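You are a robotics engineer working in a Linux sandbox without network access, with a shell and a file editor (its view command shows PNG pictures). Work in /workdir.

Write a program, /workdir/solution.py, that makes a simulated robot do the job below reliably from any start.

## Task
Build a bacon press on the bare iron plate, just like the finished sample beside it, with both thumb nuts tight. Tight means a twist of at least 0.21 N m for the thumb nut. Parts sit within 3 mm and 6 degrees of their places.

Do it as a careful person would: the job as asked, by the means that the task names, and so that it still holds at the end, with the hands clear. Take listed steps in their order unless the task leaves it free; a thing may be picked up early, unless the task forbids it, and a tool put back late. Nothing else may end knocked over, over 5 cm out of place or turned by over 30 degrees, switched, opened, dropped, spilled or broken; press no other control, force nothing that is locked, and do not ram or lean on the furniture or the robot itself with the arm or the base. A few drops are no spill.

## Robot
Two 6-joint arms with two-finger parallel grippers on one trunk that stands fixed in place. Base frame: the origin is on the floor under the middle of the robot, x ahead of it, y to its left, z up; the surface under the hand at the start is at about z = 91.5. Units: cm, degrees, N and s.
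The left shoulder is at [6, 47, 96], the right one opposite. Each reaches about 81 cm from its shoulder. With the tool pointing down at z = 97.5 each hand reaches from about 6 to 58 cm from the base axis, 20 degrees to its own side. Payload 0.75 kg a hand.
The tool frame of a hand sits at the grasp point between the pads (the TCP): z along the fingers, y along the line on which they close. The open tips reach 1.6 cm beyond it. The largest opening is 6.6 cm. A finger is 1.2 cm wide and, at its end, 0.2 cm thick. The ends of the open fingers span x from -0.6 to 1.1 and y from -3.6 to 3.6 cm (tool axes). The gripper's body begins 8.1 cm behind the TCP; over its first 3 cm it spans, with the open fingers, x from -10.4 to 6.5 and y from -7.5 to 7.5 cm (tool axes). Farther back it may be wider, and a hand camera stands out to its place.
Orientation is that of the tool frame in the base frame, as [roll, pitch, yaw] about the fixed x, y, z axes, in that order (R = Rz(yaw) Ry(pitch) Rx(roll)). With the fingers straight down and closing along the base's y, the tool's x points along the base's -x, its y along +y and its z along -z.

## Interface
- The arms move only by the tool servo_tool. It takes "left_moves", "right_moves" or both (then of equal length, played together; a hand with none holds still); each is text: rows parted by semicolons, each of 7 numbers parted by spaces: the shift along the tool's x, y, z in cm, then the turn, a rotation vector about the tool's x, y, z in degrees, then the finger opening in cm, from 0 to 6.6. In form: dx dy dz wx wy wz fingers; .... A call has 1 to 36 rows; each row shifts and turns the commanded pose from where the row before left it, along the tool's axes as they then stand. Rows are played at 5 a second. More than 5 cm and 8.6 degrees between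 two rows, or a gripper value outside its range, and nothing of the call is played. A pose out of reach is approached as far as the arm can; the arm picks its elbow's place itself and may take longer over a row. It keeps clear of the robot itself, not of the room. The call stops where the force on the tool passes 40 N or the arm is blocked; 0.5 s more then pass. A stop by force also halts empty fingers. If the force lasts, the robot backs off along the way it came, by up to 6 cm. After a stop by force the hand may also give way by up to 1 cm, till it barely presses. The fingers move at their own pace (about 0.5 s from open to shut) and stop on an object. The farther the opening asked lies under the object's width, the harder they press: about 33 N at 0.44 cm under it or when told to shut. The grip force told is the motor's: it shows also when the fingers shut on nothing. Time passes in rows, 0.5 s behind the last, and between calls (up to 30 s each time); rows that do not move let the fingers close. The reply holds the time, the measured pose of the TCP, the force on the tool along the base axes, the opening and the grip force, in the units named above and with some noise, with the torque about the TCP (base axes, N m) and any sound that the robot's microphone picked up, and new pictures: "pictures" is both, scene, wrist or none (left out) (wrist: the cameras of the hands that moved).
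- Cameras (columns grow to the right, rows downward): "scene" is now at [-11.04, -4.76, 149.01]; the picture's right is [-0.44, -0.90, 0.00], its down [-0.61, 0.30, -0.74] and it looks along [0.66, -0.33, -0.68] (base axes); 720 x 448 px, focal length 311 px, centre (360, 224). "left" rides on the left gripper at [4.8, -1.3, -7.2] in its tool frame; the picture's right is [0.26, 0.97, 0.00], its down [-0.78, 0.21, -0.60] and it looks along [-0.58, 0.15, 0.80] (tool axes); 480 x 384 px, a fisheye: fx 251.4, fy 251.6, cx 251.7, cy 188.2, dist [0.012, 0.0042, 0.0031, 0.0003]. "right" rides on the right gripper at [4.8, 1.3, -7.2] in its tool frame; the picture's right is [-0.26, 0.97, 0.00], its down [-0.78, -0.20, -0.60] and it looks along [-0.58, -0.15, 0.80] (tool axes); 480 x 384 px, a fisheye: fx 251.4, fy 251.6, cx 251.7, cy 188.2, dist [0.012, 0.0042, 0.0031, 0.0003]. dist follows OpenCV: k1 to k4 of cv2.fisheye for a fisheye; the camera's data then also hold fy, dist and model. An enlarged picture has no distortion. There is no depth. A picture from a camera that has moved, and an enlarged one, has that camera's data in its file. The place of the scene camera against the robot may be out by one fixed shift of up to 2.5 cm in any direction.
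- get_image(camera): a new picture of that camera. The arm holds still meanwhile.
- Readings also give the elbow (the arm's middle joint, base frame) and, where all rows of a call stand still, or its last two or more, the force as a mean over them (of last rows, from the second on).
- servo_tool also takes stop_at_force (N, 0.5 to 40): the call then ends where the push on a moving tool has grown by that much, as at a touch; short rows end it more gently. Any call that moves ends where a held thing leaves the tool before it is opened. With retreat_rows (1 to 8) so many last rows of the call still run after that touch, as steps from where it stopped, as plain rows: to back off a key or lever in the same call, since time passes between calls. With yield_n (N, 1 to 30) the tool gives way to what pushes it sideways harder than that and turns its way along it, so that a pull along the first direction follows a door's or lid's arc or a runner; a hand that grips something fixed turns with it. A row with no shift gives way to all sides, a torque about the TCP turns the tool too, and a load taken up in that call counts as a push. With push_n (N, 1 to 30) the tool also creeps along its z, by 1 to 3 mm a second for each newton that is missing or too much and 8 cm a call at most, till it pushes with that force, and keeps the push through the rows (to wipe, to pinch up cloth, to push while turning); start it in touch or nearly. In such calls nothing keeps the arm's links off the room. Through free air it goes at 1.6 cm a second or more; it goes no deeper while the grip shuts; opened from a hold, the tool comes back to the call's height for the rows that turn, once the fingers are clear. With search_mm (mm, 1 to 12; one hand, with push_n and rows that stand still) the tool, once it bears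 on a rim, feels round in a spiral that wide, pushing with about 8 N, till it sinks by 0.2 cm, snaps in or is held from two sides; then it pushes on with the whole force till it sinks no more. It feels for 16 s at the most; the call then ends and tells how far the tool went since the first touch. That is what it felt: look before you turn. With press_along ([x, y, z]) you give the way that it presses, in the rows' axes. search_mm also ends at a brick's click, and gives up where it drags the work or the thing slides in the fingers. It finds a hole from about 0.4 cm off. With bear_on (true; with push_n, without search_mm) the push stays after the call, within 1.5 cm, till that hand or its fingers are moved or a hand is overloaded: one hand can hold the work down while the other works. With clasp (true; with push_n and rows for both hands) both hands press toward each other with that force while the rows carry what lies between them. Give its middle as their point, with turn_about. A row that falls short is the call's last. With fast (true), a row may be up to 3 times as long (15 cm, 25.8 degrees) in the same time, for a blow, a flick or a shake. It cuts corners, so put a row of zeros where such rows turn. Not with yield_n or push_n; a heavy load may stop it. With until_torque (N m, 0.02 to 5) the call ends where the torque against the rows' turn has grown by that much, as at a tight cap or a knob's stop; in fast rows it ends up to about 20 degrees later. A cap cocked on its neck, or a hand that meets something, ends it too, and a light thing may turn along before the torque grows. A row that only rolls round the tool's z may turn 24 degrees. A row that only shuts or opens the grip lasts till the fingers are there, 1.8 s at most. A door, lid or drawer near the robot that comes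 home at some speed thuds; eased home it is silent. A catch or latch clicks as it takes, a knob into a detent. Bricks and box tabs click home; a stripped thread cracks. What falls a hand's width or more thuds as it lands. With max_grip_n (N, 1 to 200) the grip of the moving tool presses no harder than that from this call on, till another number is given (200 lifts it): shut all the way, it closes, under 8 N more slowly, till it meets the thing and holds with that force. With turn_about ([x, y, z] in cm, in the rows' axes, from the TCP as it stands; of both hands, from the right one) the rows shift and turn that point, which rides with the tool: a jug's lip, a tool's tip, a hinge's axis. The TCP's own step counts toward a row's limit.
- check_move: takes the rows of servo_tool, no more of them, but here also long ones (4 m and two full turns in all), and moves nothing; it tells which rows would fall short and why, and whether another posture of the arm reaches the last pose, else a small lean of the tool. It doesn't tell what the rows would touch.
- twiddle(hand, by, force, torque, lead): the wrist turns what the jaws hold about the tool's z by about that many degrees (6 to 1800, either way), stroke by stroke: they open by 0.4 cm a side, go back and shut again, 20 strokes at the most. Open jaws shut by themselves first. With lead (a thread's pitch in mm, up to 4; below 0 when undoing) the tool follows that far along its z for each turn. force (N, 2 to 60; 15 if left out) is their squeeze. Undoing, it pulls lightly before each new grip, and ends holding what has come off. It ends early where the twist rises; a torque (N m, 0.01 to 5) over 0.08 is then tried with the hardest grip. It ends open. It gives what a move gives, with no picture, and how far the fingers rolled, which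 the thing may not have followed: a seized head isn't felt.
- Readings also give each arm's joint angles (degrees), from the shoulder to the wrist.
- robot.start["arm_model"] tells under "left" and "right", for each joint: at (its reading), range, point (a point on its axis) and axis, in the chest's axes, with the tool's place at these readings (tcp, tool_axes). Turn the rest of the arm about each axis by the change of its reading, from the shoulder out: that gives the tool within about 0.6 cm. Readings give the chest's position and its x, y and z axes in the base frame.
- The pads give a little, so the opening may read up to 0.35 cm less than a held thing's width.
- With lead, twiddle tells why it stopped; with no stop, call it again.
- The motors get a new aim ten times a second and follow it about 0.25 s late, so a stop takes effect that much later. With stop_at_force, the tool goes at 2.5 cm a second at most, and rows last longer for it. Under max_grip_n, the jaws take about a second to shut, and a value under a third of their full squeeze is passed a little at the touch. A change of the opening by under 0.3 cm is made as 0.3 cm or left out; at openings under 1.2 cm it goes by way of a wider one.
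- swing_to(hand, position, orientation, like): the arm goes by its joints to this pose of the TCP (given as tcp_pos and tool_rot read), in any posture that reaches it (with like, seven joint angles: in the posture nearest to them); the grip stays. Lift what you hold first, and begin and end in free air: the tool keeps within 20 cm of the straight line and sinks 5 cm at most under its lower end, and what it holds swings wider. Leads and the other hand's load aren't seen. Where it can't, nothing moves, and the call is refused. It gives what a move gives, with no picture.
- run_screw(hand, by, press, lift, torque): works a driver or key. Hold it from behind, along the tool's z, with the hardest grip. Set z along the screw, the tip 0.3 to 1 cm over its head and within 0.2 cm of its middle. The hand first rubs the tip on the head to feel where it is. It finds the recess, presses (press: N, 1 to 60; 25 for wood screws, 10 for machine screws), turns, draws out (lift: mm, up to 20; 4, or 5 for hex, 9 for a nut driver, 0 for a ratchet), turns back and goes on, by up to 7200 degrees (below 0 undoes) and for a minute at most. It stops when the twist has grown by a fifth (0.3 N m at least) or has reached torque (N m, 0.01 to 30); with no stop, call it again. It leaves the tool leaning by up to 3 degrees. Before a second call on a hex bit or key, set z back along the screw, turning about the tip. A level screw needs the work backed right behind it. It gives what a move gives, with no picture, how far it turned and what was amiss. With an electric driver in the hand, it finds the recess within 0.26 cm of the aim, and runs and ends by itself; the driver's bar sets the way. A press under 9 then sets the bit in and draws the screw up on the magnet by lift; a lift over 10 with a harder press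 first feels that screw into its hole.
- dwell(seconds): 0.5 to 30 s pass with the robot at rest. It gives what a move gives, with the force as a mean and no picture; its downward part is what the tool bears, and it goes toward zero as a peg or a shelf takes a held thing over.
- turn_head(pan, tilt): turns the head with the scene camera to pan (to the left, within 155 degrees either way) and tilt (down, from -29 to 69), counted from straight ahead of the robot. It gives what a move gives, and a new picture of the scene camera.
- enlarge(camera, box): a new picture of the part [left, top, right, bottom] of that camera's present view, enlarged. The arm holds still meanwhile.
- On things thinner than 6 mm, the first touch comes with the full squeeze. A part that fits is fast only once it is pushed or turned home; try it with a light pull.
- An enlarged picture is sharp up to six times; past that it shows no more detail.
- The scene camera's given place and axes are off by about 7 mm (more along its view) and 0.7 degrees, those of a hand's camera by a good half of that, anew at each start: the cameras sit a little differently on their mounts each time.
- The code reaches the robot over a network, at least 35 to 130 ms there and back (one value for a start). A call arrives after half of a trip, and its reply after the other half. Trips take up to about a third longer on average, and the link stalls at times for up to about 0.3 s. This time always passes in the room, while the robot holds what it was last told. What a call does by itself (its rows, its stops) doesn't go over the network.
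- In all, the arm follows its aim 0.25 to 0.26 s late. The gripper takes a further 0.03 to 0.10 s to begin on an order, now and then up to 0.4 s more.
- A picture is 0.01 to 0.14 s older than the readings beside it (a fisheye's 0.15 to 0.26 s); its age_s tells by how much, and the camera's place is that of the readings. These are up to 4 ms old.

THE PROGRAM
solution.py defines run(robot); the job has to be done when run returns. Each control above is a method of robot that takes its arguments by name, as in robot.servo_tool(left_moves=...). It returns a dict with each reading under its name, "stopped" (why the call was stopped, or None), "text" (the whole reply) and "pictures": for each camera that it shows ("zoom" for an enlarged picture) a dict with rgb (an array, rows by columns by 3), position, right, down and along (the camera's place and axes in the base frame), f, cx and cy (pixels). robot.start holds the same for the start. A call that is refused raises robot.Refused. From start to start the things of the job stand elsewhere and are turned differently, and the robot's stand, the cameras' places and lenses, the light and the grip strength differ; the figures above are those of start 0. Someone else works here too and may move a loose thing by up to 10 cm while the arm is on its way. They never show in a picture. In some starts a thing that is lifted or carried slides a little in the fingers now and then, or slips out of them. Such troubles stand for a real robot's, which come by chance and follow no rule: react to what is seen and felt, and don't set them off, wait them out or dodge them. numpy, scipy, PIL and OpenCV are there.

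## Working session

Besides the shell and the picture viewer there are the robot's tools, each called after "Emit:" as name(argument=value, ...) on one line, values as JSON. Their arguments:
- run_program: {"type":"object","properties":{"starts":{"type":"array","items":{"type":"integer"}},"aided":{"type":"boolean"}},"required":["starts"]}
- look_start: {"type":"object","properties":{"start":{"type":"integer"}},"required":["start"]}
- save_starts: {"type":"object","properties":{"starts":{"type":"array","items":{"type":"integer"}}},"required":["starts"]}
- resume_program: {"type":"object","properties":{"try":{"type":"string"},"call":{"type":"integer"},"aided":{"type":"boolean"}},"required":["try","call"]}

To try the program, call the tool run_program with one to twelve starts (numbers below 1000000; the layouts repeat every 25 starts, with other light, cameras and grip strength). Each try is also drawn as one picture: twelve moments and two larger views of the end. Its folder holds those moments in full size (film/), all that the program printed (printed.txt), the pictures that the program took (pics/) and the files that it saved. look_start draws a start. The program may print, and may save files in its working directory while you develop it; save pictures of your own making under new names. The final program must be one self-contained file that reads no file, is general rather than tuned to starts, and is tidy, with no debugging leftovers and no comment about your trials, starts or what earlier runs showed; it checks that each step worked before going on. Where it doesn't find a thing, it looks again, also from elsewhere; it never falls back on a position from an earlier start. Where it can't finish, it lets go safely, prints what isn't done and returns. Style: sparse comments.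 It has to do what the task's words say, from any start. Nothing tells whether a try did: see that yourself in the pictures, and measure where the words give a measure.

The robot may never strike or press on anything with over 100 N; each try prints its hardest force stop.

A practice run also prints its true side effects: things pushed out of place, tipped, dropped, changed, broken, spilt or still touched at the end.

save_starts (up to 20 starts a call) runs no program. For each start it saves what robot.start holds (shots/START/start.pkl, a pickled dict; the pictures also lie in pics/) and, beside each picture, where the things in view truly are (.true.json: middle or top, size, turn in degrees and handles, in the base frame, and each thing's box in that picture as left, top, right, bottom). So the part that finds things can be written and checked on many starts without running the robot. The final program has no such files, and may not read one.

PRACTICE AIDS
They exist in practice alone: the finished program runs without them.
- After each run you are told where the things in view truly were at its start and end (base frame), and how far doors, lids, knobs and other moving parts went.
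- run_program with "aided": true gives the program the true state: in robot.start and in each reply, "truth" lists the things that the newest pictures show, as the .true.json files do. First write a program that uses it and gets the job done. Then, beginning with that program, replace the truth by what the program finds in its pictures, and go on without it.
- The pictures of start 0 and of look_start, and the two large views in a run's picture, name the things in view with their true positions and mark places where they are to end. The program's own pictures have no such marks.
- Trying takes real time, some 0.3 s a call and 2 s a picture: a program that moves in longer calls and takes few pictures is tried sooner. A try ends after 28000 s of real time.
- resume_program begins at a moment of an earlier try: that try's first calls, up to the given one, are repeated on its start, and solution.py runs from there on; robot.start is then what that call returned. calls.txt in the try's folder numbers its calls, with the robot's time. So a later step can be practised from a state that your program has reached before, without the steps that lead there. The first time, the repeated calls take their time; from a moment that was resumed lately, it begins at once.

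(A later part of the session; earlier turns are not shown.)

```bash
cd /workdir; cat harness.py dev.py t10.py ed.py solution.py; ls runs; ls runs/016*
```

```text
# development wrapper: logs, overlays, truth comparisons, checkpoints
import dev, pickle, time, os, traceback, copy
from dev import *
class S: n=0; clock=0; truth={}; out=None; last=None; depth=0; t0=time.time(); B=None; pics=True; dir='.'
def say(*a):
    print('%4d %5.1f'%(S.n,S.clock),' '*S.depth+' '.join(str(x) for x in a),file=S.out,flush=True)
def enc(r):
    r=dict(r); r['pictures']={c:{**p,'rgb':cv2.imencode('.png',p['rgb'])[1]} for c,p in r.get('pictures',{}).items()}; return r
def dec(r):
    r=dict(r); r['pictures']={c:{**p,'rgb':cv2.imdecode(p['rgb'],1)} for c,p in r.get('pictures',{}).items()}; return r
def load(d):
    f=open(d+'/log.pk','rb'); L=[]
    while True:
        try: L.append(pickle.load(f))
        except EOFError: return L
def note(r):
    S.clock=r.get('clock',S.clock); S.last=r
    if r.get('truth'): S.truth=r['truth']
class Log:
    def __init__(s,robot):
        s.r=robot; s.start=robot.start; s.Refused=robot.Refused; s.f=open('log.pk','wb'); pickle.dump((S.n,'start',{},enc(robot.start)),s.f); note(robot.start)
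    def __getattr__(s,n):
        def f(**k):
            r=getattr(s.r,n)(**k); S.n+=1; pickle.dump((S.n,n,k,enc(r)),s.f); s.f.flush(); note(r)
            if r.get('stopped'): say('STOPPED',r['stopped'])
            for key in r:
                if 'sound' in key or 'heard' in key: say('SOUND',key,r[key])
            return r
        return f
class Replay:
    class Refused(Exception): pass
    def __init__(s,d):
        s.L={x[0]:x for x in load(d)}; s.start=dec(s.L[min(s.L)][3])
    def __getattr__(s,n):
        def f(**k):
            S.n+=1
            if S.n not in s.L or s.L[S.n][1]!=n: raise SystemExit('replay diverged at %d: %s'%(S.n,n))
            r=dec(s.L[S.n][3]); note(r); return r
        return f
def err(thing):
    T=thing.locate(); c=[t for t in S.truth if (thing.kind in t['name'] if thing.kind!='weight' else 'weight' in t['name'])]
    if not c: return ''
    t=min(c,key=lambda t:np.linalg.norm(np.array(t['centre'][:2])-T[:2,3]))
    m=apply(T,[0,0,t['size'][2]/2])
    return 'true %s err %s%s tilt %s/%.1f'%(np.array(t['centre']),m-t['centre'],'' if thing.shape.round else ' yaw %.1f'%(wrap(yaw_of(T)-t['yaw']*DEG,np.pi)/DEG),t['tilt'],np.arccos(min(1,T[2,2]))/DEG)
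def short(x):
    if isinstance(x,Arm): return x.side
    if isinstance(x,Thing): return x.kind+(str(x.xy.round(1)) if x.known else '?')
    if isinstance(x,np.ndarray) and x.shape==(4,4): return 'T%s'%x[:3,3].round(2)
    if isinstance(x,(list,tuple)): return '('+','.join(short(y) for y in x[:7])+')'
    if isinstance(x,(float,np.floating)): return '%.2f'%x
    if callable(x): return 'f'
    return str(x)
def trace(cls,name,ret=False):
    f=getattr(cls,name)
    def g(self,*a,**k):
        if not ret: say(name,*[short(x) for x in a])
        S.depth+=1; t=time.process_time()
        try: r=f(self,*a,**k)
        finally: S.depth-=1
        if ret: say(name,short(a[0]) if a else '','->',short(r),'%.1fs'%(time.process_time()-t))
        return r
    setattr(cls,name,g)
for n in 'calibrate take put_down fetch_plate thread mount run_down let_go recover tighten scout pull'.split():
    if hasattr(Builder,n): trace(Builder,n)
for n in 'plan_mount plan_relay'.split(): trace(Builder,n,True)
_init=Sighting.__init__
def init(self,*a,**k): _init(self,*a,**k); S.sighting=self
Sighting.__init__=init
_sight=Watcher.sight
def sight(self,arm,view,thing,*a,**k):
    _,T,cov=self.expect(arm,thing); r=_sight(self,arm,view,thing,*a,**k); s=S.sighting; d=between(T,s.T); _,T2,_=self.expect(arm,thing); e=between(T,T2)
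    if s.score>0 or not a: say('see',thing.kind,'OK' if r else 'FAIL','%.2f %.2f'%(s.score,s.seen),'sd',np.sqrt(np.diag(cov)[:3]),'d',e[:3],(e[3:]/DEG).round(1),err(thing))
    if S.pics and s.score>0: cv2.imwrite(S.dir+'/s%04d_%s.jpg'%(S.n,thing.kind),draw(view,[s])[...,::-1])
    return r
Watcher.sight=sight
_fing=Watcher.look_at_fingers
def fing(self,arm):
    r=_fing(self,arm); d=between(arm.told_mount,self.belief.value[arm.mount]); say('fingers %.2f'%S.sighting.score,arm.told_mount[:3,:3]@d[:3],d[3:]/DEG); return r
Watcher.look_at_fingers=fing
_search=Watcher.search
def search(self,view,things,*a,**k):
    t=time.process_time(); r=_search(self,view,things,*a,**k)
    say('survey %.1fs real %d'%(time.process_time()-t,time.time()-S.t0),' '.join(short(t) for t in things))
    say('  offsets',*[self.belief.value[a.offsets]/DEG for a in self.arms],'scene',between(self.told_head,self.belief.value['scene'])[:3],'plate',err(self.plate) if self.plate.known else '')
    im=np.clip(view.rgb,0,255).astype(np.uint8); im[~view.unclaimed]=im[~view.unclaimed]*[.7,1,.7]
    if S.pics: cv2.imwrite(S.dir+'/o%04d.jpg'%S.n,im[...,::-1])
    return r
Watcher.search=search
_follow=Arm.follow
def follow(self,path,*a,**k):
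    try: return _follow(self,path,*a,**k)
    finally:
        T=self.locate(); say('go',self.side[0],len(path),T[:3,3],'miss',(T-self.locate(q=path[-1]))[:3,3],((self.q-path[-1])/DEG).round(1),'F',np.array(S.last.get(self.side+'_force',0)).round(0),'w',self.width)
Arm.follow=follow
_grip=Arm.grip
def grip(self,o,*a,**k):
    p=self.locate()[:3,3]; r=_grip(self,o,*a,**k); say('grip',o,'w',self.width,S.last.get(self.side+'_grasp_force'),'moved',self.locate()[:3,3]-p); return r
Arm.grip=grip
_print=print
dev.print=lambda *a: (say('PRINT',*a),a[0]=='seated' or _print(str(a[0])[:110]))
def checkpoint(B):
    keep=B.robot,B.overview
    B.robot=B.right.robot=B.left.robot=B.overview=None
    pickle.dump((S.n,B),open(S.dir+'/ck%04d.pk'%S.n,'wb'))
    B.robot,B.overview=keep; B.right.robot=B.left.robot=B.robot
def restore(f,robot):
    S.n,B=pickle.load(open(f,'rb')); B.robot=B.right.robot=B.left.robot=robot; return B
_survey=Watcher.survey
def survey(self): checkpoint(self); return _survey(self)
Watcher.survey=survey
def main(robot,ck=None,body=None):
    S.out=open('dev.txt','w')
    if ck: S.n=int(ck[-7:-3])
    robot=Log(robot); B=restore(ck,robot) if ck else Builder(robot)
    try: body(B) if body else B.work()
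    except Exception:
        say(traceback.format_exc()); print(traceback.format_exc()[-160:])
    say('end real %d'%(time.time()-S.t0))
def offline(d,ck=None,body=None):
    S.out=sys.stdout; S.dir='/workdir/pics/off'; os.makedirs(S.dir,exist_ok=True); robot=Replay(d)
    B=restore(d+'/ck%04d.pk'%ck,robot) if ck else Builder(robot); S.B=B
    body(B) if body else B.work()
_roll=Arm.roll
def roll(self,*a,**k):
    r=_roll(self,*a,**k); say('roll %.1f order %.1f twist %.2f'%(self.q[5]/DEG,self.order[5]/DEG,self.twist),self.locate()[:3,3],'w',self.width,[(t['centre'],t['yaw'],t['tilt']) for t in S.truth if ('nut' in t['name'] or 'plate' in t['name']) and t['centre'][2]>96]); return r
Arm.roll=roll
import pickle,glob,sys,time
def build():
    return ''.join(open(f).read() for f in sorted(glob.glob('/workdir/src/*.py')))
for _f in sorted(glob.glob('/workdir/src/*.py')): exec(compile(open(_f).read(),_f,'exec'))
np.set_printoptions(precision=2,suppress=True,linewidth=220)
def draw(view,sightings,scale=1):
    im=cv2.resize(np.clip(view.rgb,0,255).astype(np.uint8),None,fx=scale,fy=scale,interpolation=cv2.INTER_CUBIC)
    for s in sightings:
        if hasattr(s,'points'):
            for u,w in zip(*s.points): cv2.circle(im,tuple(np.round((u+.5)*scale*8-4).astype(int)),7,(0,255,0) if w>0.25 else (255,0,0),-1,cv2.LINE_AA,3)
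    return im
def sheet(ims,cols,name='/workdir/pics/m.png'):
    h=max(i.shape[0] for i in ims); w=max(i.shape[1] for i in ims)
    ims=[cv2.copyMakeBorder(i,0,h-i.shape[0],0,w-i.shape[1],0) for i in ims]
    while len(ims)%cols: ims.append(np.zeros((h,w,3),np.uint8))
    cv2.imwrite(name,np.vstack([np.hstack(ims[i:i+cols]) for i in range(0,len(ims),cols)])[...,::-1])
from harness import *
S.out=open('/dev/null','w')
d=sys.argv[1]; lo,hi=map(int,sys.argv[2:4])
L=load(d); robot=Replay(d); B=Belief(); arms={s:Arm(robot,s,B) for s in ('left','right')}
cmd={s:a.forward(a.q) for s,a in arms.items()}
for n,name,k,r in L:
    if name!='servo_tool': continue
    side='left' if 'left_moves' in k else 'right'; a=arms[side]; q0=a.q; a.read(r); os=[a.backward(cmd[side])]
    for row in k[side+'_moves'].split(';'):
        v=np.array(row.split(),float); cmd[side]=cmd[side]@step(np.r_[v[:3],v[3:6]*DEG]); os.append(a.backward(cmd[side]))
    if r['stopped']: cmd[side]=a.forward(a.q)
    if lo<=n<=hi:
        print(n,side,'from',(q0/DEG).round(1),'to',(a.q/DEG).round(1),'F',r[side+'_force'],r[side+'_ft_torque'],'w',a.width,(r['stopped'] or '')[:60])
        if r['stopped']:
            for o in os[:7]: print('      ',(o/DEG).round(1))
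def sub(f,a,b):
    f='/workdir/src/'+f; s=open(f).read(); assert s.count(a)==1,(f,a,s.count(a)); open(f,'w').write(s.replace(a,b))
def cut(f,a,b,new):
    f='/workdir/src/'+f; s=open(f).read(); i=s.index(a); j=s.index(b,i+1) if b else len(s); open(f,'w').write(s[:i]+new+s[j:])
import sys; sys.path.insert(0,'/workdir')
from harness import *
def run(robot): main(robot)
002_start1
004_start0
005_start0
006_start0
007_start0
008_start0
009_start0
010_start0
011_start0
011_start25
012_start0
012_start1
012_start10
012_start11
012_start2
012_start3
012_start4
012_start5
012_start6
012_start7
012_start8
012_start9
013_start0
013_start15
014_start0
014_start15
014_start21
015_start0
016_start1
016_start12
016_start15
016_start16
016_start17
016_start2
016_start21
016_start3
016_start4
016_start5
016_start7
016_start9
runs/016_start1:
calls.txt
ck0002.pk
ck0016.pk
ck0037.pk
ck0051.pk
dev.txt
film
film.png
log.pk
o0006.jpg
o0020.jpg
o0041.jpg
o0055.jpg
pics
printed.txt
s0009_ferrule.jpg
s0009_grip.jpg
s0009_spacer.jpg
s0011_grip.jpg
s0011_nut.jpg
s0011_plate.jpg
s0013_grip.jpg
s0013_plate.jpg
s0013_spacer.jpg
s0015_grip.jpg
s0015_plate.jpg
s0015_spacer.jpg
s0022_grip.jpg
s0024_grip.jpg
s0029_grip.jpg
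s0031_grip.jpg
s0036_grip.jpg
s0043_plate.jpg
s0045_plate.jpg
s0057_weight.jpg
s0059_weight.jpg
solution.py

runs/016_start12:
calls.txt
ck0003.pk
ck0017.pk
ck0038.pk
ck0058.pk
ck0078.pk
ck0100.pk
ck0116.pk
ck0130.pk
ck0144.pk
ck0166.pk
ck0186.pk
ck0198.pk
dev.txt
film
film.png
log.pk
o0007.jpg
o0021.jpg
o0042.jpg
o0062.jpg
o0082.jpg
o0104.jpg
o0120.jpg
o0134.jpg
o0148.jpg
o0170.jpg
o0190.jpg
o0202.jpg
pics
printed.txt
s0010_ferrule.jpg
s0010_grip.jpg
s0010_spacer.jpg
s0012_ferrule.jpg
s0012_plate.jpg
s0012_shield.jpg
s0014_ferrule.jpg
s0014_grip.jpg
s0014_nut.jpg
s0014_plate.jpg
s0014_spacer.jpg
s0016_ferrule.jpg
s0016_grip.jpg
s0016_nut.jpg
s0016_plate.jpg
s0016_spacer.jpg
s0023_spacer.jpg
s0025_spacer.jpg
s0030_spacer.jpg
s0032_spacer.jpg
s0037_spacer.jpg
s0044_spacer.jpg
s0046_spacer.jpg
s0050_spacer.jpg
s0052_spacer.jpg
s0057_spacer.jpg
s0064_grip.jpg
s0066_grip.jpg
s0070_grip.jpg
s0072_grip.jpg
s0077_grip.jpg
s0084_ferrule.jpg
s0086_ferrule.jpg
s0088_ferrule.jpg
s0092_ferrule.jpg
s0094_ferrule.jpg
s0099_ferrule.jpg
s0106_plate.jpg
s0108_plate.jpg
s0110_plate.jpg
s0122_plate.jpg
s0124_plate.jpg
s0137_nut.jpg
s0137_shield.jpg
s0137_weight.jpg
s0139_ferrule.jpg
s0139_nut.jpg
s0139_plate.jpg
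s0141_ferrule.jpg
s0141_shield.jpg
s0141_weight.jpg
s0143_ferrule.jpg
s0143_nut.jpg
s0143_shield.jpg
s0143_weight.jpg
s0150_weight.jpg
s0152_weight.jpg
s0158_weight.jpg
s0160_weight.jpg
s0165_weight.jpg
s0172_weight.jpg
s0174_weight.jpg
s0176_weight.jpg
s0192_weight.jpg
s0197_weight.jpg
s0204_weight.jpg
s0206_weight.jpg
s0213_weight.jpg
s0215_weight.jpg
s0216_plate.jpg
s0217_tip.jpg
s0218_tip.jpg
s0220_plate.jpg
s0221_tip.jpg
s0223_plate.jpg
s0231_weight.jpg
s0234_weight.jpg
s0235_plate.jpg
s0236_tip.jpg
s0237_tip.jpg
s0239_plate.jpg
s0240_tip.jpg
s0242_plate.jpg
s0247_weight.jpg
s0250_weight.jpg
s0251_plate.jpg
s0252_tip.jpg
s0253_tip.jpg
s0255_plate.jpg
s0256_tip.jpg
s0258_plate.jpg
s0263_weight.jpg
solution.py

runs/016_start15:
calls.txt
ck0002.pk
ck0016.pk
ck0030.pk
ck0044.pk
ck0053.pk
dev.txt
film
film.png
log.pk
o0006.jpg
o0020.jpg
o0034.jpg
o0048.jpg
o0057.jpg
pics
printed.txt
s0009_ferrule.jpg
s0009_nut.jpg
s0009_plate.jpg
s0009_spacer.jpg
s0011_ferrule.jpg
s0011_grip.jpg
s0011_nut.jpg
s0011_plate.jpg
s0011_shield.jpg
s0011_spacer.jpg
s0013_ferrule.jpg
s0013_grip.jpg
s0013_plate.jpg
s0013_weight.jpg
s0015_grip.jpg
s0015_nut.jpg
s0015_plate.jpg
s0015_weight.jpg
s0022_plate.jpg
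s0024_plate.jpg
s0037_shield.jpg
s0037_weight.jpg
s0039_nut.jpg
s0039_plate.jpg
s0039_weight.jpg
s0041_nut.jpg
s0041_shield.jpg
s0041_weight.jpg
s0043_nut.jpg
s0043_shield.jpg
s0043_weight.jpg
s0050_weight.jpg
s0051_weight.jpg
s0059_weight.jpg
s0061_weight.jpg
solution.py

runs/016_start16:
calls.txt
ck0002.pk
ck0016.pk
ck0039.pk
ck0060.pk
ck0080.pk
ck0094.pk
ck0108.pk
ck0122.pk
ck0136.pk
ck0159.pk
ck0173.pk
ck0231.pk
ck0263.pk
ck0283.pk
ck0315.pk
ck0331.pk
ck0354.pk
ck0393.pk
ck0422.pk
ck0443.pk
ck0472.pk
ck0487.pk
ck0491.pk
ck0495.pk
dev.txt
film
film.png
log.pk
o0006.jpg
o0020.jpg
o0043.jpg
o0064.jpg
o0084.jpg
o0098.jpg
o0112.jpg
o0126.jpg
o0140.jpg
o0163.jpg
o0177.jpg
o0235.jpg
o0267.jpg
o0287.jpg
o0319.jpg
o0335.jpg
o0358.jpg
o0397.jpg
o0426.jpg
o0447.jpg
o0476.jpg
o0491.jpg
o0495.jpg
o0499.jpg
pics
printed.txt
s0009_grip.jpg
s0009_spacer.jpg
s0011_ferrule.jpg
s0011_plate.jpg
s0011_spacer.jpg
s0013_grip.jpg
s0013_nut.jpg
s0013_plate.jpg
s0015_grip.jpg
s0015_nut.jpg
s0022_grip.jpg
s0024_grip.jpg
s0031_grip.jpg
s0033_grip.jpg
s0038_grip.jpg
s0045_ferrule.jpg
s0047_ferrule.jpg
s0052_ferrule.jpg
s0054_ferrule.jpg
s0059_ferrule.jpg
s0066_spacer.jpg
s0068_spacer.jpg
s0072_spacer.jpg
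s0074_spacer.jpg
s0079_spacer.jpg
s0086_plate.jpg
s0088_plate.jpg
s0100_plate.jpg
s0102_plate.jpg
s0114_plate.jpg
s0116_plate.jpg
s0129_shield.jpg
s0129_weight.jpg
s0131_nut.jpg
s0131_plate.jpg
s0131_spacer.jpg
s0133_ferrule.jpg
s0133_shield.jpg
s0133_spacer.jpg
s0133_weight.jpg
s0135_ferrule.jpg
s0135_nut.jpg
s0135_shield.jpg
s0135_spacer.jpg
s0135_weight.jpg
s0142_weight.jpg
s0144_weight.jpg
s0146_weight.jpg
s0151_weight.jpg
s0153_weight.jpg
s0158_weight.jpg
s0165_weight.jpg
s0167_weight.jpg
s0179_weight.jpg
s0181_weight.jpg
s0183_weight.jpg
s0190_weight.jpg
s0192_weight.jpg
s0193_plate.jpg
s0194_tip.jpg
s0195_tip.jpg
s0197_plate.jpg
s0198_tip.jpg
s0200_plate.jpg
s0206_weight.jpg
s0209_weight.jpg
s0210_plate.jpg
s0211_tip.jpg
s0213_plate.jpg
s0214_tip.jpg
s0215_tip.jpg
s0217_plate.jpg
s0225_weight.jpg
s0229_weight.jpg
s0237_spacer.jpg
s0239_spacer.jpg
s0243_spacer.jpg
s0245_spacer.jpg
s0246_plate.jpg
s0247_tip.jpg
s0249_plate.jpg
s0257_spacer.jpg
s0261_spacer.jpg
s0269_spacer.jpg
s0271_spacer.jpg
s0275_spacer.jpg
s0277_spacer.jpg
s0282_spacer.jpg
s0289_spacer.jpg
s0291_spacer.jpg
s0297_spacer.jpg
s0299_spacer.jpg
s0300_plate.jpg
s0302_plate.jpg
s0309_spacer.jpg
s0313_spacer.jpg
s0321_shield.jpg
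s0323_shield.jpg
s0337_shield.jpg
s0339_shield.jpg
s0346_shield.jpg
s0348_shield.jpg
s0353_shield.jpg
s0360_shield.jpg
s0362_shield.jpg
s0369_shield.jpg
s0371_shield.jpg
s0372_plate.jpg
s0373_tip.jpg
s0374_tip.jpg
s0376_plate.jpg
s0377_tip.jpg
s0379_plate.jpg
s0387_shield.jpg
s0391_shield.jpg
s0399_ferrule.jpg
s0401_ferrule.jpg
s0405_ferrule.jpg
s0407_ferrule.jpg
s0408_plate.jpg
s0409_tip.jpg
s0411_plate.jpg
s0416_ferrule.jpg
s0420_ferrule.jpg
s0428_ferrule.jpg
s0430_ferrule.jpg
s0435_ferrule.jpg
s0437_ferrule.jpg
s0442_ferrule.jpg
s0449_ferrule.jpg
s0451_ferrule.jpg
s0455_ferrule.jpg
s0457_ferrule.jpg
s0458_plate.jpg
s0460_plate.jpg
s0466_ferrule.jpg
s0470_ferrule.jpg
s0478_grip.jpg
s0480_grip.jpg
s0484_grip.jpg
solution.py

runs/016_start17:
calls.txt
ck0002.pk
ck0016.pk
ck0036.pk
ck0056.pk
ck0076.pk
ck0096.pk
ck0110.pk
ck0124.pk
ck0138.pk
ck0158.pk
ck0176.pk
ck0214.pk
ck0246.pk
ck0266.pk
ck0297.pk
ck0317.pk
ck0358.pk
ck0388.pk
ck0418.pk
ck0454.pk
ck0475.pk
ck0548.pk
ck0574.pk
ck0649.pk
dev.txt
film
film.png
log.pk
o0006.jpg
o0020.jpg
o0040.jpg
o0060.jpg
o0080.jpg
o0100.jpg
o0114.jpg
o0128.jpg
o0142.jpg
o0162.jpg
o0180.jpg
o0218.jpg
o0250.jpg
o0270.jpg
o0301.jpg
o0321.jpg
o0362.jpg
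o0392.jpg
o0422.jpg
o0458.jpg
o0479.jpg
o0552.jpg
o0578.jpg
o0653.jpg
pics
printed.txt
s0009_ferrule.jpg
s0009_grip.jpg
s0009_spacer.jpg
s0011_ferrule.jpg
s0011_grip.jpg
s0011_nut.jpg
s0011_plate.jpg
s0011_spacer.jpg
s0013_ferrule.jpg
s0013_grip.jpg
s0013_plate.jpg
s0013_spacer.jpg
s0015_ferrule.jpg
s0015_plate.jpg
s0015_spacer.jpg
s0022_ferrule.jpg
s0024_ferrule.jpg
s0028_ferrule.jpg
s0030_ferrule.jpg
s0035_ferrule.jpg
s0042_ferrule.jpg
s0044_ferrule.jpg
s0048_ferrule.jpg
s0050_ferrule.jpg
s0055_ferrule.jpg
s0062_spacer.jpg
s0064_spacer.jpg
s0068_spacer.jpg
s0070_spacer.jpg
s0075_spacer.jpg
s0082_grip.jpg
s0084_grip.jpg
s0088_grip.jpg
s0090_grip.jpg
s0095_grip.jpg
s0102_plate.jpg
s0104_plate.jpg
s0116_plate.jpg
s0118_plate.jpg
s0131_shield.jpg
s0131_weight.jpg
s0133_nut.jpg
s0133_plate.jpg
s0133_spacer.jpg
s0135_nut.jpg
s0135_shield.jpg
s0135_weight.jpg
s0137_nut.jpg
s0137_shield.jpg
s0137_weight.jpg
s0144_weight.jpg
s0146_weight.jpg
s0150_weight.jpg
s0152_weight.jpg
s0157_weight.jpg
s0164_weight.jpg
s0166_weight.jpg
s0168_weight.jpg
s0172_weight.jpg
s0182_weight.jpg
s0184_weight.jpg
s0186_weight.jpg
s0190_weight.jpg
s0192_weight.jpg
s0193_plate.jpg
s0194_tip.jpg
s0195_tip.jpg
s0197_plate.jpg
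s0198_tip.jpg
s0200_plate.jpg
s0208_weight.jpg
s0212_weight.jpg
s0220_spacer.jpg
s0222_spacer.jpg
s0229_spacer.jpg
s0231_spacer.jpg
s0232_plate.jpg
s0233_tip.jpg
s0235_plate.jpg
s0240_spacer.jpg
s0244_spacer.jpg
s0252_spacer.jpg
s0254_spacer.jpg
s0258_spacer.jpg
s0260_spacer.jpg
s0265_spacer.jpg
s0272_spacer.jpg
s0274_spacer.jpg
s0276_spacer.jpg
s0280_spacer.jpg
s0282_spacer.jpg
s0283_plate.jpg
s0285_plate.jpg
s0291_spacer.jpg
s0295_spacer.jpg
s0303_shield.jpg
s0305_shield.jpg
s0309_shield.jpg
s0311_shield.jpg
s0316_shield.jpg
s0323_shield.jpg
s0325_shield.jpg
s0327_shield.jpg
s0329_shield.jpg
s0335_shield.jpg
s0337_shield.jpg
s0338_plate.jpg
s0339_tip.jpg
s0341_plate.jpg
s0342_tip.jpg
s0344_plate.jpg
s0352_shield.jpg
s0356_shield.jpg
s0364_ferrule.jpg
s0366_ferrule.jpg
s0371_ferrule.jpg
s0373_ferrule.jpg
s0374_plate.jpg
s0375_tip.jpg
s0377_plate.jpg
s0382_ferrule.jpg
s0386_ferrule.jpg
s0394_ferrule.jpg
s0396_ferrule.jpg
s0402_ferrule.jpg
s0404_ferrule.jpg
s0405_plate.jpg
s0407_plate.jpg
s0412_ferrule.jpg
s0416_ferrule.jpg
s0424_grip.jpg
s0426_grip.jpg
s0430_grip.jpg
s0432_grip.jpg
s0433_plate.jpg
s0434_tip.jpg
s0436_plate.jpg
s0437_tip.jpg
s0438_tip.jpg
s0440_plate.jpg
s0448_grip.jpg
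s0452_grip.jpg
s0460_nut.jpg
s0462_nut.jpg
s0467_nut.jpg
s0469_nut.jpg
s0474_nut.jpg
s0481_nut.jpg
s0483_nut.jpg
s0485_nut.jpg
s0489_nut.jpg
s0491_nut.jpg
s0492_plate.jpg
s0493_tip.jpg
s0495_plate.jpg
s0500_nut.jpg
s0546_nut.jpg
s0554_nut.jpg
s0556_nut.jpg
s0558_nut.jpg
s0560_nut.jpg
s0566_nut.jpg
s0568_nut.jpg
s0573_nut.jpg
s0580_nut.jpg
s0582_nut.jpg
s0584_nut.jpg
s0588_nut.jpg
s0590_nut.jpg
s0591_plate.jpg
s0592_tip.jpg
s0594_plate.jpg
s0600_nut.jpg
s0655_nut.jpg
s0657_nut.jpg
s0672_nut.jpg
solution.py

runs/016_start2:
calls.txt
dev.txt
film
film.png
log.pk
pics
printed.txt
solution.py

runs/016_start21:
calls.txt
ck0002.pk
ck0016.pk
ck0036.pk
ck0050.pk
ck0061.pk
ck0083.pk
ck0119.pk
ck0152.pk
ck0188.pk
ck0275.pk
ck0305.pk
ck0333.pk
ck0383.pk
ck0451.pk
ck0507.pk
ck0565.pk
dev.txt
film
film.png
log.pk
o0006.jpg
o0020.jpg
o0040.jpg
o0054.jpg
o0065.jpg
o0087.jpg
o0123.jpg
o0156.jpg
o0192.jpg
o0279.jpg
o0309.jpg
o0337.jpg
o0387.jpg
o0455.jpg
o0511.jpg
o0569.jpg
pics
printed.txt
s0009_ferrule.jpg
s0009_grip.jpg
s0009_nut.jpg
s0009_plate.jpg
s0009_spacer.jpg
s0011_ferrule.jpg
s0011_grip.jpg
s0011_nut.jpg
s0011_plate.jpg
s0011_shield.jpg
s0011_spacer.jpg
s0013_grip.jpg
s0013_plate.jpg
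s0013_spacer.jpg
s0015_ferrule.jpg
s0015_grip.jpg
s0015_nut.jpg
s0015_spacer.jpg
s0022_grip.jpg
s0024_grip.jpg
s0028_grip.jpg
s0030_grip.jpg
s0035_grip.jpg
s0042_plate.jpg
s0044_plate.jpg
s0056_weight.jpg
s0058_weight.jpg
s0059_weight.jpg
s0067_weight.jpg
s0069_weight.jpg
s0071_weight.jpg
s0075_weight.jpg
s0077_weight.jpg
s0082_weight.jpg
s0089_weight.jpg
s0091_weight.jpg
s0096_weight.jpg
s0098_weight.jpg
s0099_plate.jpg
s0100_tip.jpg
s0101_tip.jpg
s0103_plate.jpg
s0104_tip.jpg
s0106_plate.jpg
s0113_weight.jpg
s0117_weight.jpg
s0125_spacer.jpg
s0127_spacer.jpg
s0133_spacer.jpg
s0135_spacer.jpg
s0136_plate.jpg
s0138_plate.jpg
s0146_spacer.jpg
s0150_spacer.jpg
s0158_spacer.jpg
s0160_spacer.jpg
s0162_spacer.jpg
s0169_spacer.jpg
s0171_spacer.jpg
s0172_plate.jpg
s0174_plate.jpg
s0182_spacer.jpg
s0186_spacer.jpg
s0194_shield.jpg
s0196_shield.jpg
s0198_shield.jpg
s0202_shield.jpg
s0204_shield.jpg
s0205_plate.jpg
s0206_tip.jpg
s0207_tip.jpg
s0209_plate.jpg
s0210_tip.jpg
s0212_plate.jpg
s0217_shield.jpg
s0220_shield.jpg
s0221_plate.jpg
s0222_tip.jpg
s0223_tip.jpg
s0225_plate.jpg
s0226_tip.jpg
s0228_plate.jpg
s0236_shield.jpg
s0239_shield.jpg
s0240_plate.jpg
s0241_tip.jpg
s0242_tip.jpg
s0244_plate.jpg
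s0245_tip.jpg
s0247_plate.jpg
s0252_shield.jpg
s0255_shield.jpg
s0256_plate.jpg
s0257_tip.jpg
s0258_tip.jpg
s0260_plate.jpg
s0261_tip.jpg
s0263_plate.jpg
s0269_shield.jpg
s0273_shield.jpg
s0281_ferrule.jpg
s0283_ferrule.jpg
s0288_ferrule.jpg
s0290_ferrule.jpg
s0291_plate.jpg
s0293_plate.jpg
s0299_ferrule.jpg
s0303_ferrule.jpg
s0311_ferrule.jpg
s0313_ferrule.jpg
s0317_ferrule.jpg
s0319_ferrule.jpg
s0320_plate.jpg
s0322_plate.jpg
s0327_ferrule.jpg
s0331_ferrule.jpg
s0339_grip.jpg
s0341_grip.jpg
s0345_grip.jpg
s0347_grip.jpg
s0348_plate.jpg
s0349_tip.jpg
s0351_plate.jpg
s0352_tip.jpg
s0353_tip.jpg
s0355_plate.jpg
s0363_grip.jpg
s0366_grip.jpg
s0367_plate.jpg
s0369_plate.jpg
s0370_tip.jpg
s0372_plate.jpg
s0377_grip.jpg
s0381_grip.jpg
s0389_nut.jpg
s0391_nut.jpg
s0395_nut.jpg
s0397_nut.jpg
s0398_plate.jpg
s0399_tip.jpg
s0401_plate.jpg
s0408_nut.jpg
s0449_nut.jpg
s0457_nut.jpg
s0459_nut.jpg
s0463_nut.jpg
s0465_nut.jpg
s0466_plate.jpg
s0467_tip.jpg
s0469_plate.jpg
s0474_nut.jpg
s0513_nut.jpg
s0515_nut.jpg
s0571_nut.jpg
s0573_nut.jpg
s0588_nut.jpg
solution.py

runs/016_start3:
calls.txt
ck0002.pk
ck0016.pk
ck0025.pk
ck0040.pk
ck0060.pk
ck0076.pk
ck0098.pk
ck0112.pk
ck0126.pk
dev.txt
film
film.png
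log.pk
o0006.jpg
o0020.jpg
o0029.jpg
o0044.jpg
o0064.jpg
o0080.jpg
o0102.jpg
o0116.jpg
o0130.jpg
pics
printed.txt
s0009_ferrule.jpg
s0009_grip.jpg
s0009_nut.jpg
s0009_spacer.jpg
s0011_grip.jpg
s0011_nut.jpg
s0011_plate.jpg
s0011_spacer.jpg
s0011_weight.jpg
s0013_ferrule.jpg
s0013_grip.jpg
s0013_plate.jpg
s0015_ferrule.jpg
s0015_grip.jpg
s0015_plate.jpg
s0015_spacer.jpg
s0031_ferrule.jpg
s0033_ferrule.jpg
s0046_ferrule.jpg
s0048_ferrule.jpg
s0052_ferrule.jpg
s0054_ferrule.jpg
s0059_ferrule.jpg
s0066_spacer.jpg
s0068_spacer.jpg
s0073_spacer.jpg
s0082_grip.jpg
s0084_grip.jpg
s0090_grip.jpg
s0092_grip.jpg
s0097_grip.jpg
s0104_plate.jpg
s0106_plate.jpg
s0118_plate.jpg
s0120_plate.jpg
s0132_weight.jpg
s0134_weight.jpg
s0136_weight.jpg
solution.py

runs/016_start4:
calls.txt
dev.txt
film
film.png
log.pk
pics
printed.txt
solution.py

runs/016_start5:
calls.txt
dev.txt
film
film.png
log.pk
pics
printed.txt
solution.py

runs/016_start7:
calls.txt
ck0003.pk
ck0017.pk
ck0037.pk
ck0059.pk
ck0080.pk
ck0104.pk
ck0120.pk
ck0134.pk
ck0148.pk
ck0171.pk
ck0191.pk
ck0203.pk
ck0241.pk
ck0273.pk
ck0307.pk
ck0330.pk
ck0367.pk
ck0397.pk
ck0431.pk
ck0464.pk
ck0517.pk
ck0550.pk
ck0570.pk
ck0628.pk
dev.txt
film
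film.png
log.pk
o0007.jpg
o0021.jpg
o0041.jpg
o0063.jpg
o0084.jpg
o0108.jpg
o0124.jpg
o0138.jpg
o0152.jpg
o0175.jpg
o0195.jpg
o0207.jpg
o0245.jpg
o0277.jpg
o0311.jpg
o0334.jpg
o0371.jpg
o0401.jpg
o0435.jpg
o0468.jpg
o0521.jpg
o0554.jpg
o0574.jpg
o0632.jpg
pics
printed.txt
s0010_ferrule.jpg
s0010_grip.jpg
s0010_spacer.jpg
s0012_ferrule.jpg
s0012_plate.jpg
s0014_ferrule.jpg
s0014_grip.jpg
s0014_plate.jpg
s0014_spacer.jpg
s0016_grip.jpg
s0016_nut.jpg
s0016_plate.jpg
s0016_spacer.jpg
s0023_ferrule.jpg
s0025_ferrule.jpg
s0029_ferrule.jpg
s0031_ferrule.jpg
s0036_ferrule.jpg
s0043_spacer.jpg
s0045_spacer.jpg
s0051_spacer.jpg
s0053_spacer.jpg
s0058_spacer.jpg
s0065_grip.jpg
s0067_grip.jpg
s0072_grip.jpg
s0074_grip.jpg
s0079_grip.jpg
s0086_nut.jpg
s0088_nut.jpg
s0090_nut.jpg
s0096_nut.jpg
s0098_nut.jpg
s0103_nut.jpg
s0110_plate.jpg
s0112_plate.jpg
s0114_plate.jpg
s0126_plate.jpg
s0128_plate.jpg
s0141_shield.jpg
s0141_weight.jpg
s0143_ferrule.jpg
s0143_plate.jpg
s0143_spacer.jpg
s0145_ferrule.jpg
s0145_nut.jpg
s0145_shield.jpg
s0147_nut.jpg
s0147_shield.jpg
s0147_weight.jpg
s0154_weight.jpg
s0156_weight.jpg
s0163_weight.jpg
s0165_weight.jpg
s0170_weight.jpg
s0177_weight.jpg
s0179_weight.jpg
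s0181_weight.jpg
s0197_weight.jpg
s0202_weight.jpg
s0209_weight.jpg
s0211_weight.jpg
s0217_weight.jpg
s0219_weight.jpg
s0220_plate.jpg
s0221_tip.jpg
s0222_tip.jpg
s0224_plate.jpg
s0225_tip.jpg
s0227_plate.jpg
s0235_weight.jpg
s0239_weight.jpg
s0247_spacer.jpg
s0249_spacer.jpg
s0255_spacer.jpg
s0257_spacer.jpg
s0258_plate.jpg
s0259_tip.jpg
s0261_plate.jpg
s0267_spacer.jpg
s0271_spacer.jpg
s0279_spacer.jpg
s0281_spacer.jpg
s0283_spacer.jpg
s0288_spacer.jpg
s0290_spacer.jpg
s0291_plate.jpg
s0292_tip.jpg
s0294_plate.jpg
s0301_spacer.jpg
s0305_spacer.jpg
s0313_shield.jpg
s0315_shield.jpg
s0322_shield.jpg
s0324_shield.jpg
s0329_shield.jpg
s0336_shield.jpg
s0338_shield.jpg
s0340_shield.jpg
s0345_shield.jpg
s0347_shield.jpg
s0348_plate.jpg
s0350_plate.jpg
s0351_tip.jpg
s0353_plate.jpg
s0361_shield.jpg
s0365_shield.jpg
s0373_ferrule.jpg
s0375_ferrule.jpg
s0380_ferrule.jpg
s0382_ferrule.jpg
s0383_plate.jpg
s0384_tip.jpg
s0386_plate.jpg
s0391_ferrule.jpg
s0395_ferrule.jpg
s0403_ferrule.jpg
s0405_ferrule.jpg
s0407_ferrule.jpg
s0411_ferrule.jpg
s0413_ferrule.jpg
s0414_plate.jpg
s0415_tip.jpg
s0417_plate.jpg
s0425_ferrule.jpg
s0429_ferrule.jpg
s0437_grip.jpg
s0439_grip.jpg
s0446_grip.jpg
s0448_grip.jpg
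s0449_plate.jpg
s0451_plate.jpg
s0453_plate.jpg
s0458_grip.jpg
s0462_grip.jpg
s0470_nut.jpg
s0472_nut.jpg
s0478_nut.jpg
s0480_nut.jpg
s0481_plate.jpg
s0482_tip.jpg
s0484_plate.jpg
s0489_nut.jpg
s0523_nut.jpg
s0525_nut.jpg
s0548_nut.jpg
s0556_nut.jpg
s0558_nut.jpg
s0562_nut.jpg
s0564_nut.jpg
s0569_nut.jpg
s0576_nut.jpg
s0578_nut.jpg
s0580_nut.jpg
s0585_nut.jpg
s0587_nut.jpg
s0588_plate.jpg
s0589_tip.jpg
s0591_plate.jpg
s0599_nut.jpg
s0634_nut.jpg
s0636_nut.jpg
s0660_nut.jpg
solution.py

runs/016_start9:
calls.txt
ck0002.pk
ck0016.pk
ck0037.pk
ck0057.pk
ck0077.pk
ck0099.pk
ck0113.pk
ck0127.pk
ck0141.pk
ck0161.pk
ck0195.pk
ck0224.pk
ck0247.pk
ck0278.pk
ck0299.pk
ck0334.pk
ck0366.pk
ck0397.pk
ck0429.pk
ck0524.pk
ck0536.pk
ck0598.pk
ck0626.pk
ck0648.pk
ck0702.pk
dev.txt
film
film.png
log.pk
o0006.jpg
o0020.jpg
o0041.jpg
o0061.jpg
o0081.jpg
o0103.jpg
o0117.jpg
o0131.jpg
o0145.jpg
o0165.jpg
o0199.jpg
o0228.jpg
o0251.jpg
o0282.jpg
o0303.jpg
o0338.jpg
o0370.jpg
o0401.jpg
o0433.jpg
o0528.jpg
o0540.jpg
o0602.jpg
o0630.jpg
o0652.jpg
o0706.jpg
pics
printed.txt
s0009_ferrule.jpg
s0009_grip.jpg
s0009_nut.jpg
s0011_grip.jpg
s0011_nut.jpg
s0011_plate.jpg
s0011_shield.jpg
s0013_ferrule.jpg
s0013_grip.jpg
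s0013_plate.jpg
s0013_spacer.jpg
s0015_grip.jpg
s0015_nut.jpg
s0015_plate.jpg
s0015_spacer.jpg
s0022_ferrule.jpg
s0024_ferrule.jpg
s0029_ferrule.jpg
s0031_ferrule.jpg
s0036_ferrule.jpg
s0043_ferrule.jpg
s0045_ferrule.jpg
s0049_ferrule.jpg
s0051_ferrule.jpg
s0056_ferrule.jpg
s0063_spacer.jpg
s0065_spacer.jpg
s0069_spacer.jpg
s0071_spacer.jpg
s0076_spacer.jpg
s0083_grip.jpg
s0085_grip.jpg
s0091_grip.jpg
s0093_grip.jpg
s0098_grip.jpg
s0105_plate.jpg
s0107_plate.jpg
s0119_plate.jpg
s0121_plate.jpg
s0134_shield.jpg
s0134_weight.jpg
s0136_nut.jpg
s0136_plate.jpg
s0138_nut.jpg
s0138_shield.jpg
s0138_weight.jpg
s0140_nut.jpg
s0140_shield.jpg
s0140_weight.jpg
s0147_weight.jpg
s0149_weight.jpg
s0153_weight.jpg
s0155_weight.jpg
s0160_weight.jpg
s0167_weight.jpg
s0169_weight.jpg
s0171_weight.jpg
s0175_weight.jpg
s0177_weight.jpg
s0178_plate.jpg
s0179_tip.jpg
s0181_plate.jpg
s0182_tip.jpg
s0184_plate.jpg
s0189_weight.jpg
s0193_weight.jpg
s0201_spacer.jpg
s0203_spacer.jpg
s0207_spacer.jpg
s0209_spacer.jpg
s0210_plate.jpg
s0212_plate.jpg
s0218_spacer.jpg
s0222_spacer.jpg
s0230_spacer.jpg
s0232_spacer.jpg
s0234_spacer.jpg
s0239_spacer.jpg
s0241_spacer.jpg
s0246_spacer.jpg
s0253_spacer.jpg
s0255_spacer.jpg
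s0257_spacer.jpg
s0262_spacer.jpg
s0264_spacer.jpg
s0265_plate.jpg
s0267_plate.jpg
s0272_spacer.jpg
s0276_spacer.jpg
s0284_shield.jpg
s0286_shield.jpg
s0291_shield.jpg
s0293_shield.jpg
s0298_shield.jpg
s0305_shield.jpg
s0307_shield.jpg
s0309_shield.jpg
s0314_shield.jpg
s0316_shield.jpg
s0317_plate.jpg
s0318_tip.jpg
s0320_plate.jpg
s0321_tip.jpg
s0323_plate.jpg
s0328_shield.jpg
s0332_shield.jpg
s0340_ferrule.jpg
s0342_ferrule.jpg
s0349_ferrule.jpg
s0351_ferrule.jpg
s0352_plate.jpg
s0354_plate.jpg
s0360_ferrule.jpg
s0364_ferrule.jpg
s0372_ferrule.jpg
s0374_ferrule.jpg
s0380_ferrule.jpg
s0382_ferrule.jpg
s0383_plate.jpg
s0385_plate.jpg
s0391_ferrule.jpg
s0395_ferrule.jpg
s0403_grip.jpg
s0405_grip.jpg
s0409_grip.jpg
s0411_grip.jpg
s0412_plate.jpg
s0413_tip.jpg
s0415_plate.jpg
s0417_plate.jpg
s0422_grip.jpg
s0427_grip.jpg
s0435_nut.jpg
s0437_nut.jpg
s0439_nut.jpg
s0443_nut.jpg
s0445_nut.jpg
s0446_plate.jpg
s0447_tip.jpg
s0449_plate.jpg
s0454_nut.jpg
s0457_nut.jpg
s0458_plate.jpg
s0459_tip.jpg
s0461_plate.jpg
s0466_nut.jpg
s0469_nut.jpg
s0470_plate.jpg
s0471_tip.jpg
s0473_plate.jpg
s0479_nut.jpg
s0482_nut.jpg
s0483_plate.jpg
s0484_tip.jpg
s0486_plate.jpg
s0494_nut.jpg
s0497_nut.jpg
s0498_plate.jpg
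s0499_tip.jpg
s0501_plate.jpg
s0509_nut.jpg
s0512_nut.jpg
s0513_plate.jpg
s0514_tip.jpg
s0516_plate.jpg
s0521_nut.jpg
s0530_nut.jpg
s0535_nut.jpg
s0542_nut.jpg
s0544_nut.jpg
s0548_nut.jpg
s0550_nut.jpg
s0551_plate.jpg
s0552_tip.jpg
s0554_plate.jpg
s0559_nut.jpg
s0604_nut.jpg
s0606_nut.jpg
s0624_nut.jpg
s0632_nut.jpg
s0634_nut.jpg
s0636_nut.jpg
s0640_nut.jpg
s0642_nut.jpg
s0647_nut.jpg
s0654_nut.jpg
s0656_nut.jpg
s0658_nut.jpg
s0662_nut.jpg
s0664_nut.jpg
s0665_plate.jpg
s0666_tip.jpg
s0668_plate.jpg
s0674_nut.jpg
s0708_nut.jpg
s0710_nut.jpg
s0734_nut.jpg
solution.py
```

```bash
cd /workdir; for s in 7 9 17 21; do echo == $s; grep -E "PRINT|STOPPED|end real" runs/016_start$s/dev.txt | cut -c1-130; done
```

```text
== 7
 187 249.9  STOPPED stopped in row 4 (right hand): the force on the tool passed its limit at 40 N (the readings are from after the
 187 249.9 PRINT Setback: the right arm stopped (stopped in row 4 (right hand): the force on the tool passed its limit at 40 N (th
 188 251.1  STOPPED stopped in row 4 (right hand): the force on the tool passed its limit at 40 N (the readings are from after the
 188 251.1 PRINT Setback: the right arm stopped (stopped in row 4 (right hand): the force on the tool passed its limit at 40 N (th
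 189 252.3  STOPPED stopped in row 4 (right hand): the force on the tool passed its limit at 40 N (the readings are from after the
 189 252.3 PRINT Setback: the right arm stopped (stopped in row 4 (right hand): the force on the tool passed its limit at 40 N (th
 240 314.2  PRINT seated weight True 0.01
 272 350.5  PRINT seated spacer True 0.12
 306 385.8  PRINT seated spacer True 0.1
 366 460.2  PRINT seated shield True 0.06
 396 490.7  PRINT seated ferrule True 0.09
 430 527.3  PRINT seated ferrule True -0.01
 463 561.5  PRINT seated grip True 0.04
 511 640.8   STOPPED stopped in row 1 (right hand): the held thing left the tool; the commanded pose is now the measured one
 514 646.3 PRINT Setback: the fingers missed the nut.
 539 690.0  STOPPED stopped in row 12 (right hand): the torque grew by the amount asked; the commanded pose is now the measured on
 549 699.1  PRINT seated nut True 0.35
 620 804.5   STOPPED stopped in row 3 (right hand): the held thing left the tool; the commanded pose is now the measured one
 625 809.5 PRINT Setback: the fingers missed the nut.
 654 866.8  STOPPED stopped in row 12 (right hand): the torque grew by the amount asked; the commanded pose is now the measured on
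 661 872.9  PRINT seated nut True 0.18
 662 876.2 end real 1718
== 9
 194 261.3  PRINT seated weight True 0.03
 223 295.4  PRINT seated spacer True 0.06
 277 358.7  PRINT seated spacer True 0.06
 333 426.6  PRINT seated shield True 0.0
 365 460.7  PRINT seated ferrule True 0.04
 396 493.9  PRINT seated ferrule True 0.04
 428 529.6  PRINT seated grip True 0.84
 522 621.8 PRINT Setback: the nut does not go on the stud.
 590 734.5   STOPPED stopped in row 7 (right hand): the held thing left the tool; the commanded pose is now the measured one
 595 740.0 PRINT Setback: the fingers missed the nut.
 614 771.8  STOPPED stopped in row 11 (right hand): the torque grew by the amount asked; the commanded pose is now the measured on
 625 781.6  PRINT seated nut True 0.09
 699 895.2 PRINT Setback: the fingers missed the nut.
 724 941.8  STOPPED stopped in row 10 (right hand): the torque grew by the amount asked; the commanded pose is now the measured on
 735 952.4  PRINT seated nut True 0.06
 736 955.5 end real 2055
== 17
 173 261.0   STOPPED stopped in row 3 (right hand): the held thing left the tool; the commanded pose is now the measured one
 173 261.0 PRINT Setback: the right arm stopped (stopped in row 3 (right hand): the held thing left the tool; the commanded pose i
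 213 319.9  PRINT seated weight True 0.02
 245 358.2  PRINT seated spacer True 0.08
 296 424.7  PRINT seated spacer True 0.04
 357 506.1  PRINT seated shield True 0.06
 387 540.1  PRINT seated ferrule True 0.01
 417 574.2  PRINT seated ferrule True 0.07
 453 612.8  PRINT seated grip True -0.12
 531 759.7   STOPPED stopped in row 22 (right hand): the torque grew by the amount asked; the commanded pose is now the measured o
 538 770.5   STOPPED stopped in row 3 (right hand): the torque grew by the amount asked; the commanded pose is now the measured on
 547 779.1   PRINT seated nut True 0.15
 631 927.1   STOPPED stopped in row 22 (right hand): the torque grew by the amount asked; the commanded pose is now the measured o
 638 937.0   STOPPED stopped in row 3 (right hand): the torque grew by the amount asked; the commanded pose is now the measured on
 646 946.2 PRINT Setback: the fingers missed the nut.
 661 969.5  STOPPED stopped in row 2 (right hand): the torque grew by the amount asked; the commanded pose is now the measured one
 673 981.3  PRINT seated nut True 0.08
 674 984.9 end real 2006
== 21
  59  80.2 PRINT Setback: the weight is not where it was.
 118 153.9  PRINT seated weight True 0.05
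 151 191.6  PRINT seated spacer True 0.08
 187 229.7  PRINT seated spacer True 0.11
 274 313.3  PRINT seated shield True -0.01
 304 348.4  PRINT seated ferrule True -0.01
 332 382.2  PRINT seated ferrule True 0.01
 382 430.4  PRINT seated grip True 0.03
 439 538.9   STOPPED stopped in row 22 (right hand): the torque grew by the amount asked; the commanded pose is now the measured o
 450 548.4   PRINT seated nut True 0.05
 504 646.8 PRINT Setback: the fingers missed the nut.
 525 679.9  STOPPED stopped in row 11 (right hand): the torque grew by the amount asked; the commanded pose is now the measured on
 541 697.2  STOPPED stopped in row 2 (right hand): the torque grew by the amount asked; the commanded pose is now the measured one
 547 702.7  STOPPED stopped in row 3 (right hand): the torque grew by the amount asked; the commanded pose is now the measured one
 556 711.6  STOPPED stopped in row 2 (right hand): the torque grew by the amount asked; the commanded pose is now the measured one
 559 714.9  STOPPED stopped in row 2 (right hand): the held thing left the tool; the commanded pose is now the measured one
 562 717.5 PRINT Setback: the fingers missed the nut.
 576 735.5  STOPPED stopped in row 3 (right hand): the torque grew by the amount asked; the commanded pose is now the measured one
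 582 742.2  STOPPED stopped in row 2 (right hand): the torque grew by the amount asked; the commanded pose is now the measured one
 589 748.5  PRINT seated nut True 0.16
 590 754.6 end real 1571
```

```bash
cd /workdir; awk '$1>=486 && $1<=514' runs/016_start7/dev.txt | cut -c1-200
```

```text
 486 583.9   go r 2 [ 37.48 -27.13 104.99] miss [-0.01 -0.04  0.  ] [-0.  -0.   0.   0.   0.   0.1] F [4. 3. 5.] w 2.73
 487 585.2   go r 3 [ 37.51 -27.07 104.5 ] miss [0.01 0.02 0.22] [ 0.1 -0.3 -0.1 -0.1 -0.1  0.4] F [3. 2. 5.] w 2.73
 488 586.8   go r 4 [ 37.49 -27.07 104.06] miss [-0.01  0.02  0.43] [ 0.  -0.4 -0.4  0.   0.3  0.3] F [ 3.  3. 14.] w 2.73
 489 586.8   see nut OK 0.63 0.72 sd [0.1  0.09 0.33] d [-0.02  0.01 -0.01] [0.2 0.8 0. ] true [ 36.6 -27.3 102.4] err [0.65 0.08 0.22] tilt 0/0.4
 489 586.8  run_down nut[ 37.3 -27.2]
 490 590.3   roll 169.4 order 170.0 twist 0.05 [ 37.31 -27.21 103.97] w 2.73 [([39.2, -23.3, 96.9], -124.0, 0), ([39.2, -23.4, 100.1], -124.0, 0), ([36.6, -27.3, 102.4], -53.0, 0)]
 492 592.2   grip 4.4 w 4.42 0.0 moved [ 0.02 -0.03  0.02]
 493 595.9   roll -169.7 order -170.0 twist -0.03 [ 37.31 -27.27 104.1 ] w 4.42 [([39.2, -23.3, 96.9], -124.0, 0), ([39.2, -23.4, 100.1], -124.0, 0), ([36.6, -27.3, 102.4], -53.0, 0)]
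 494 597.3   grip 0.0 w 2.68 27.8 moved [-0.05  0.06  0.01]
 495 603.1   roll 169.2 order 170.0 twist 0.00 [ 37.24 -27.27 104.08] w 2.68 [([39.2, -23.4, 96.9], -124.0, 0), ([39.1, -23.5, 100.1], -124.0, 0), ([36.5, -27.4, 102.3], -31.0, 0)]
 497 605.0   grip 4.4 w 4.38 0.1 moved [ 0.03 -0.04  0.02]
 498 608.5   roll -169.5 order -170.0 twist 0.00 [ 37.24 -27.37 104.28] w 4.38 [([39.2, -23.4, 96.9], -124.0, 0), ([39.1, -23.5, 100.1], -124.0, 0), ([36.5, -27.4, 102.3], -31.0, 0)]
 499 609.5   grip 0.0 w 2.73 28.3 moved [-0.05  0.07  0.02]
 500 614.8   roll 169.1 order 170.0 twist 0.07 [ 37.21 -27.35 104.26] w 2.68 [([39.1, -23.5, 96.9], -124.0, 0), ([39.1, -23.6, 100.1], -124.0, 0), ([36.5, -27.4, 102.2], -2.0, 0)]
 502 616.8   grip 4.4 w 4.4 0.0 moved [ 0.03 -0.04  0.01]
 503 620.4   roll -169.6 order -170.0 twist -0.01 [ 37.23 -27.51 104.37] w 4.4 [([39.1, -23.5, 96.9], -124.0, 0), ([39.1, -23.6, 100.1], -124.0, 0), ([36.5, -27.4, 102.2], -2.0, 0)]
 504 621.8   grip 0.0 w 2.75 27.6 moved [-0.07  0.1  -0.01]
 505 627.2   roll 168.8 order 170.0 twist 0.05 [ 37.16 -27.46 104.37] w 2.71 [([39.1, -23.6, 96.9], -124.0, 0), ([39.1, -23.7, 100.1], -123.0, 0), ([36.5, -27.6, 102.1], 25.0, 0)]
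 507 629.0   grip 4.4 w 4.4 0.1 moved [ 0.04 -0.05  0.01]
 508 632.6   roll -169.6 order -170.0 twist -0.00 [ 37.2  -27.54 104.46] w 4.4 [([39.1, -23.6, 96.9], -124.0, 0), ([39.1, -23.7, 100.1], -123.0, 0), ([36.5, -27.6, 102.1], 25.0, 0)]
 509 634.2   grip 0.0 w 2.73 28.0 moved [-0.05  0.06 -0.01]
 510 640.4   roll 168.9 order 170.0 twist -0.00 [ 37.11 -27.33 104.6 ] w 1.98 [([39.1, -23.7, 96.9], -123.0, 0), ([39.1, -23.8, 100.1], -123.0, 0), ([36.5, -27.6, 102.0], 61.0, 0)]
 511 640.8   STOPPED stopped in row 1 (right hand): the held thing left the tool; the commanded pose is now the measured one
 512 641.7   grip 4.4 w 4.44 0.0 moved [ 0.09 -0.17  0.05]
 513 645.3   roll -169.8 order -170.0 twist -0.00 [ 37.21 -27.47 104.63] w 4.44 [([39.1, -23.7, 96.9], -123.0, 0), ([39.0, -23.7, 100.1], -123.0, 0), ([36.5, -27.6, 102.0], 63.0, 0)]
 514 646.3   grip 0.0 w 0.0 21.8 moved [ 0.06 -0.07 -0.  ]
 514 646.3 PRINT Setback: the fingers missed the nut.
 514 646.3 recover
```

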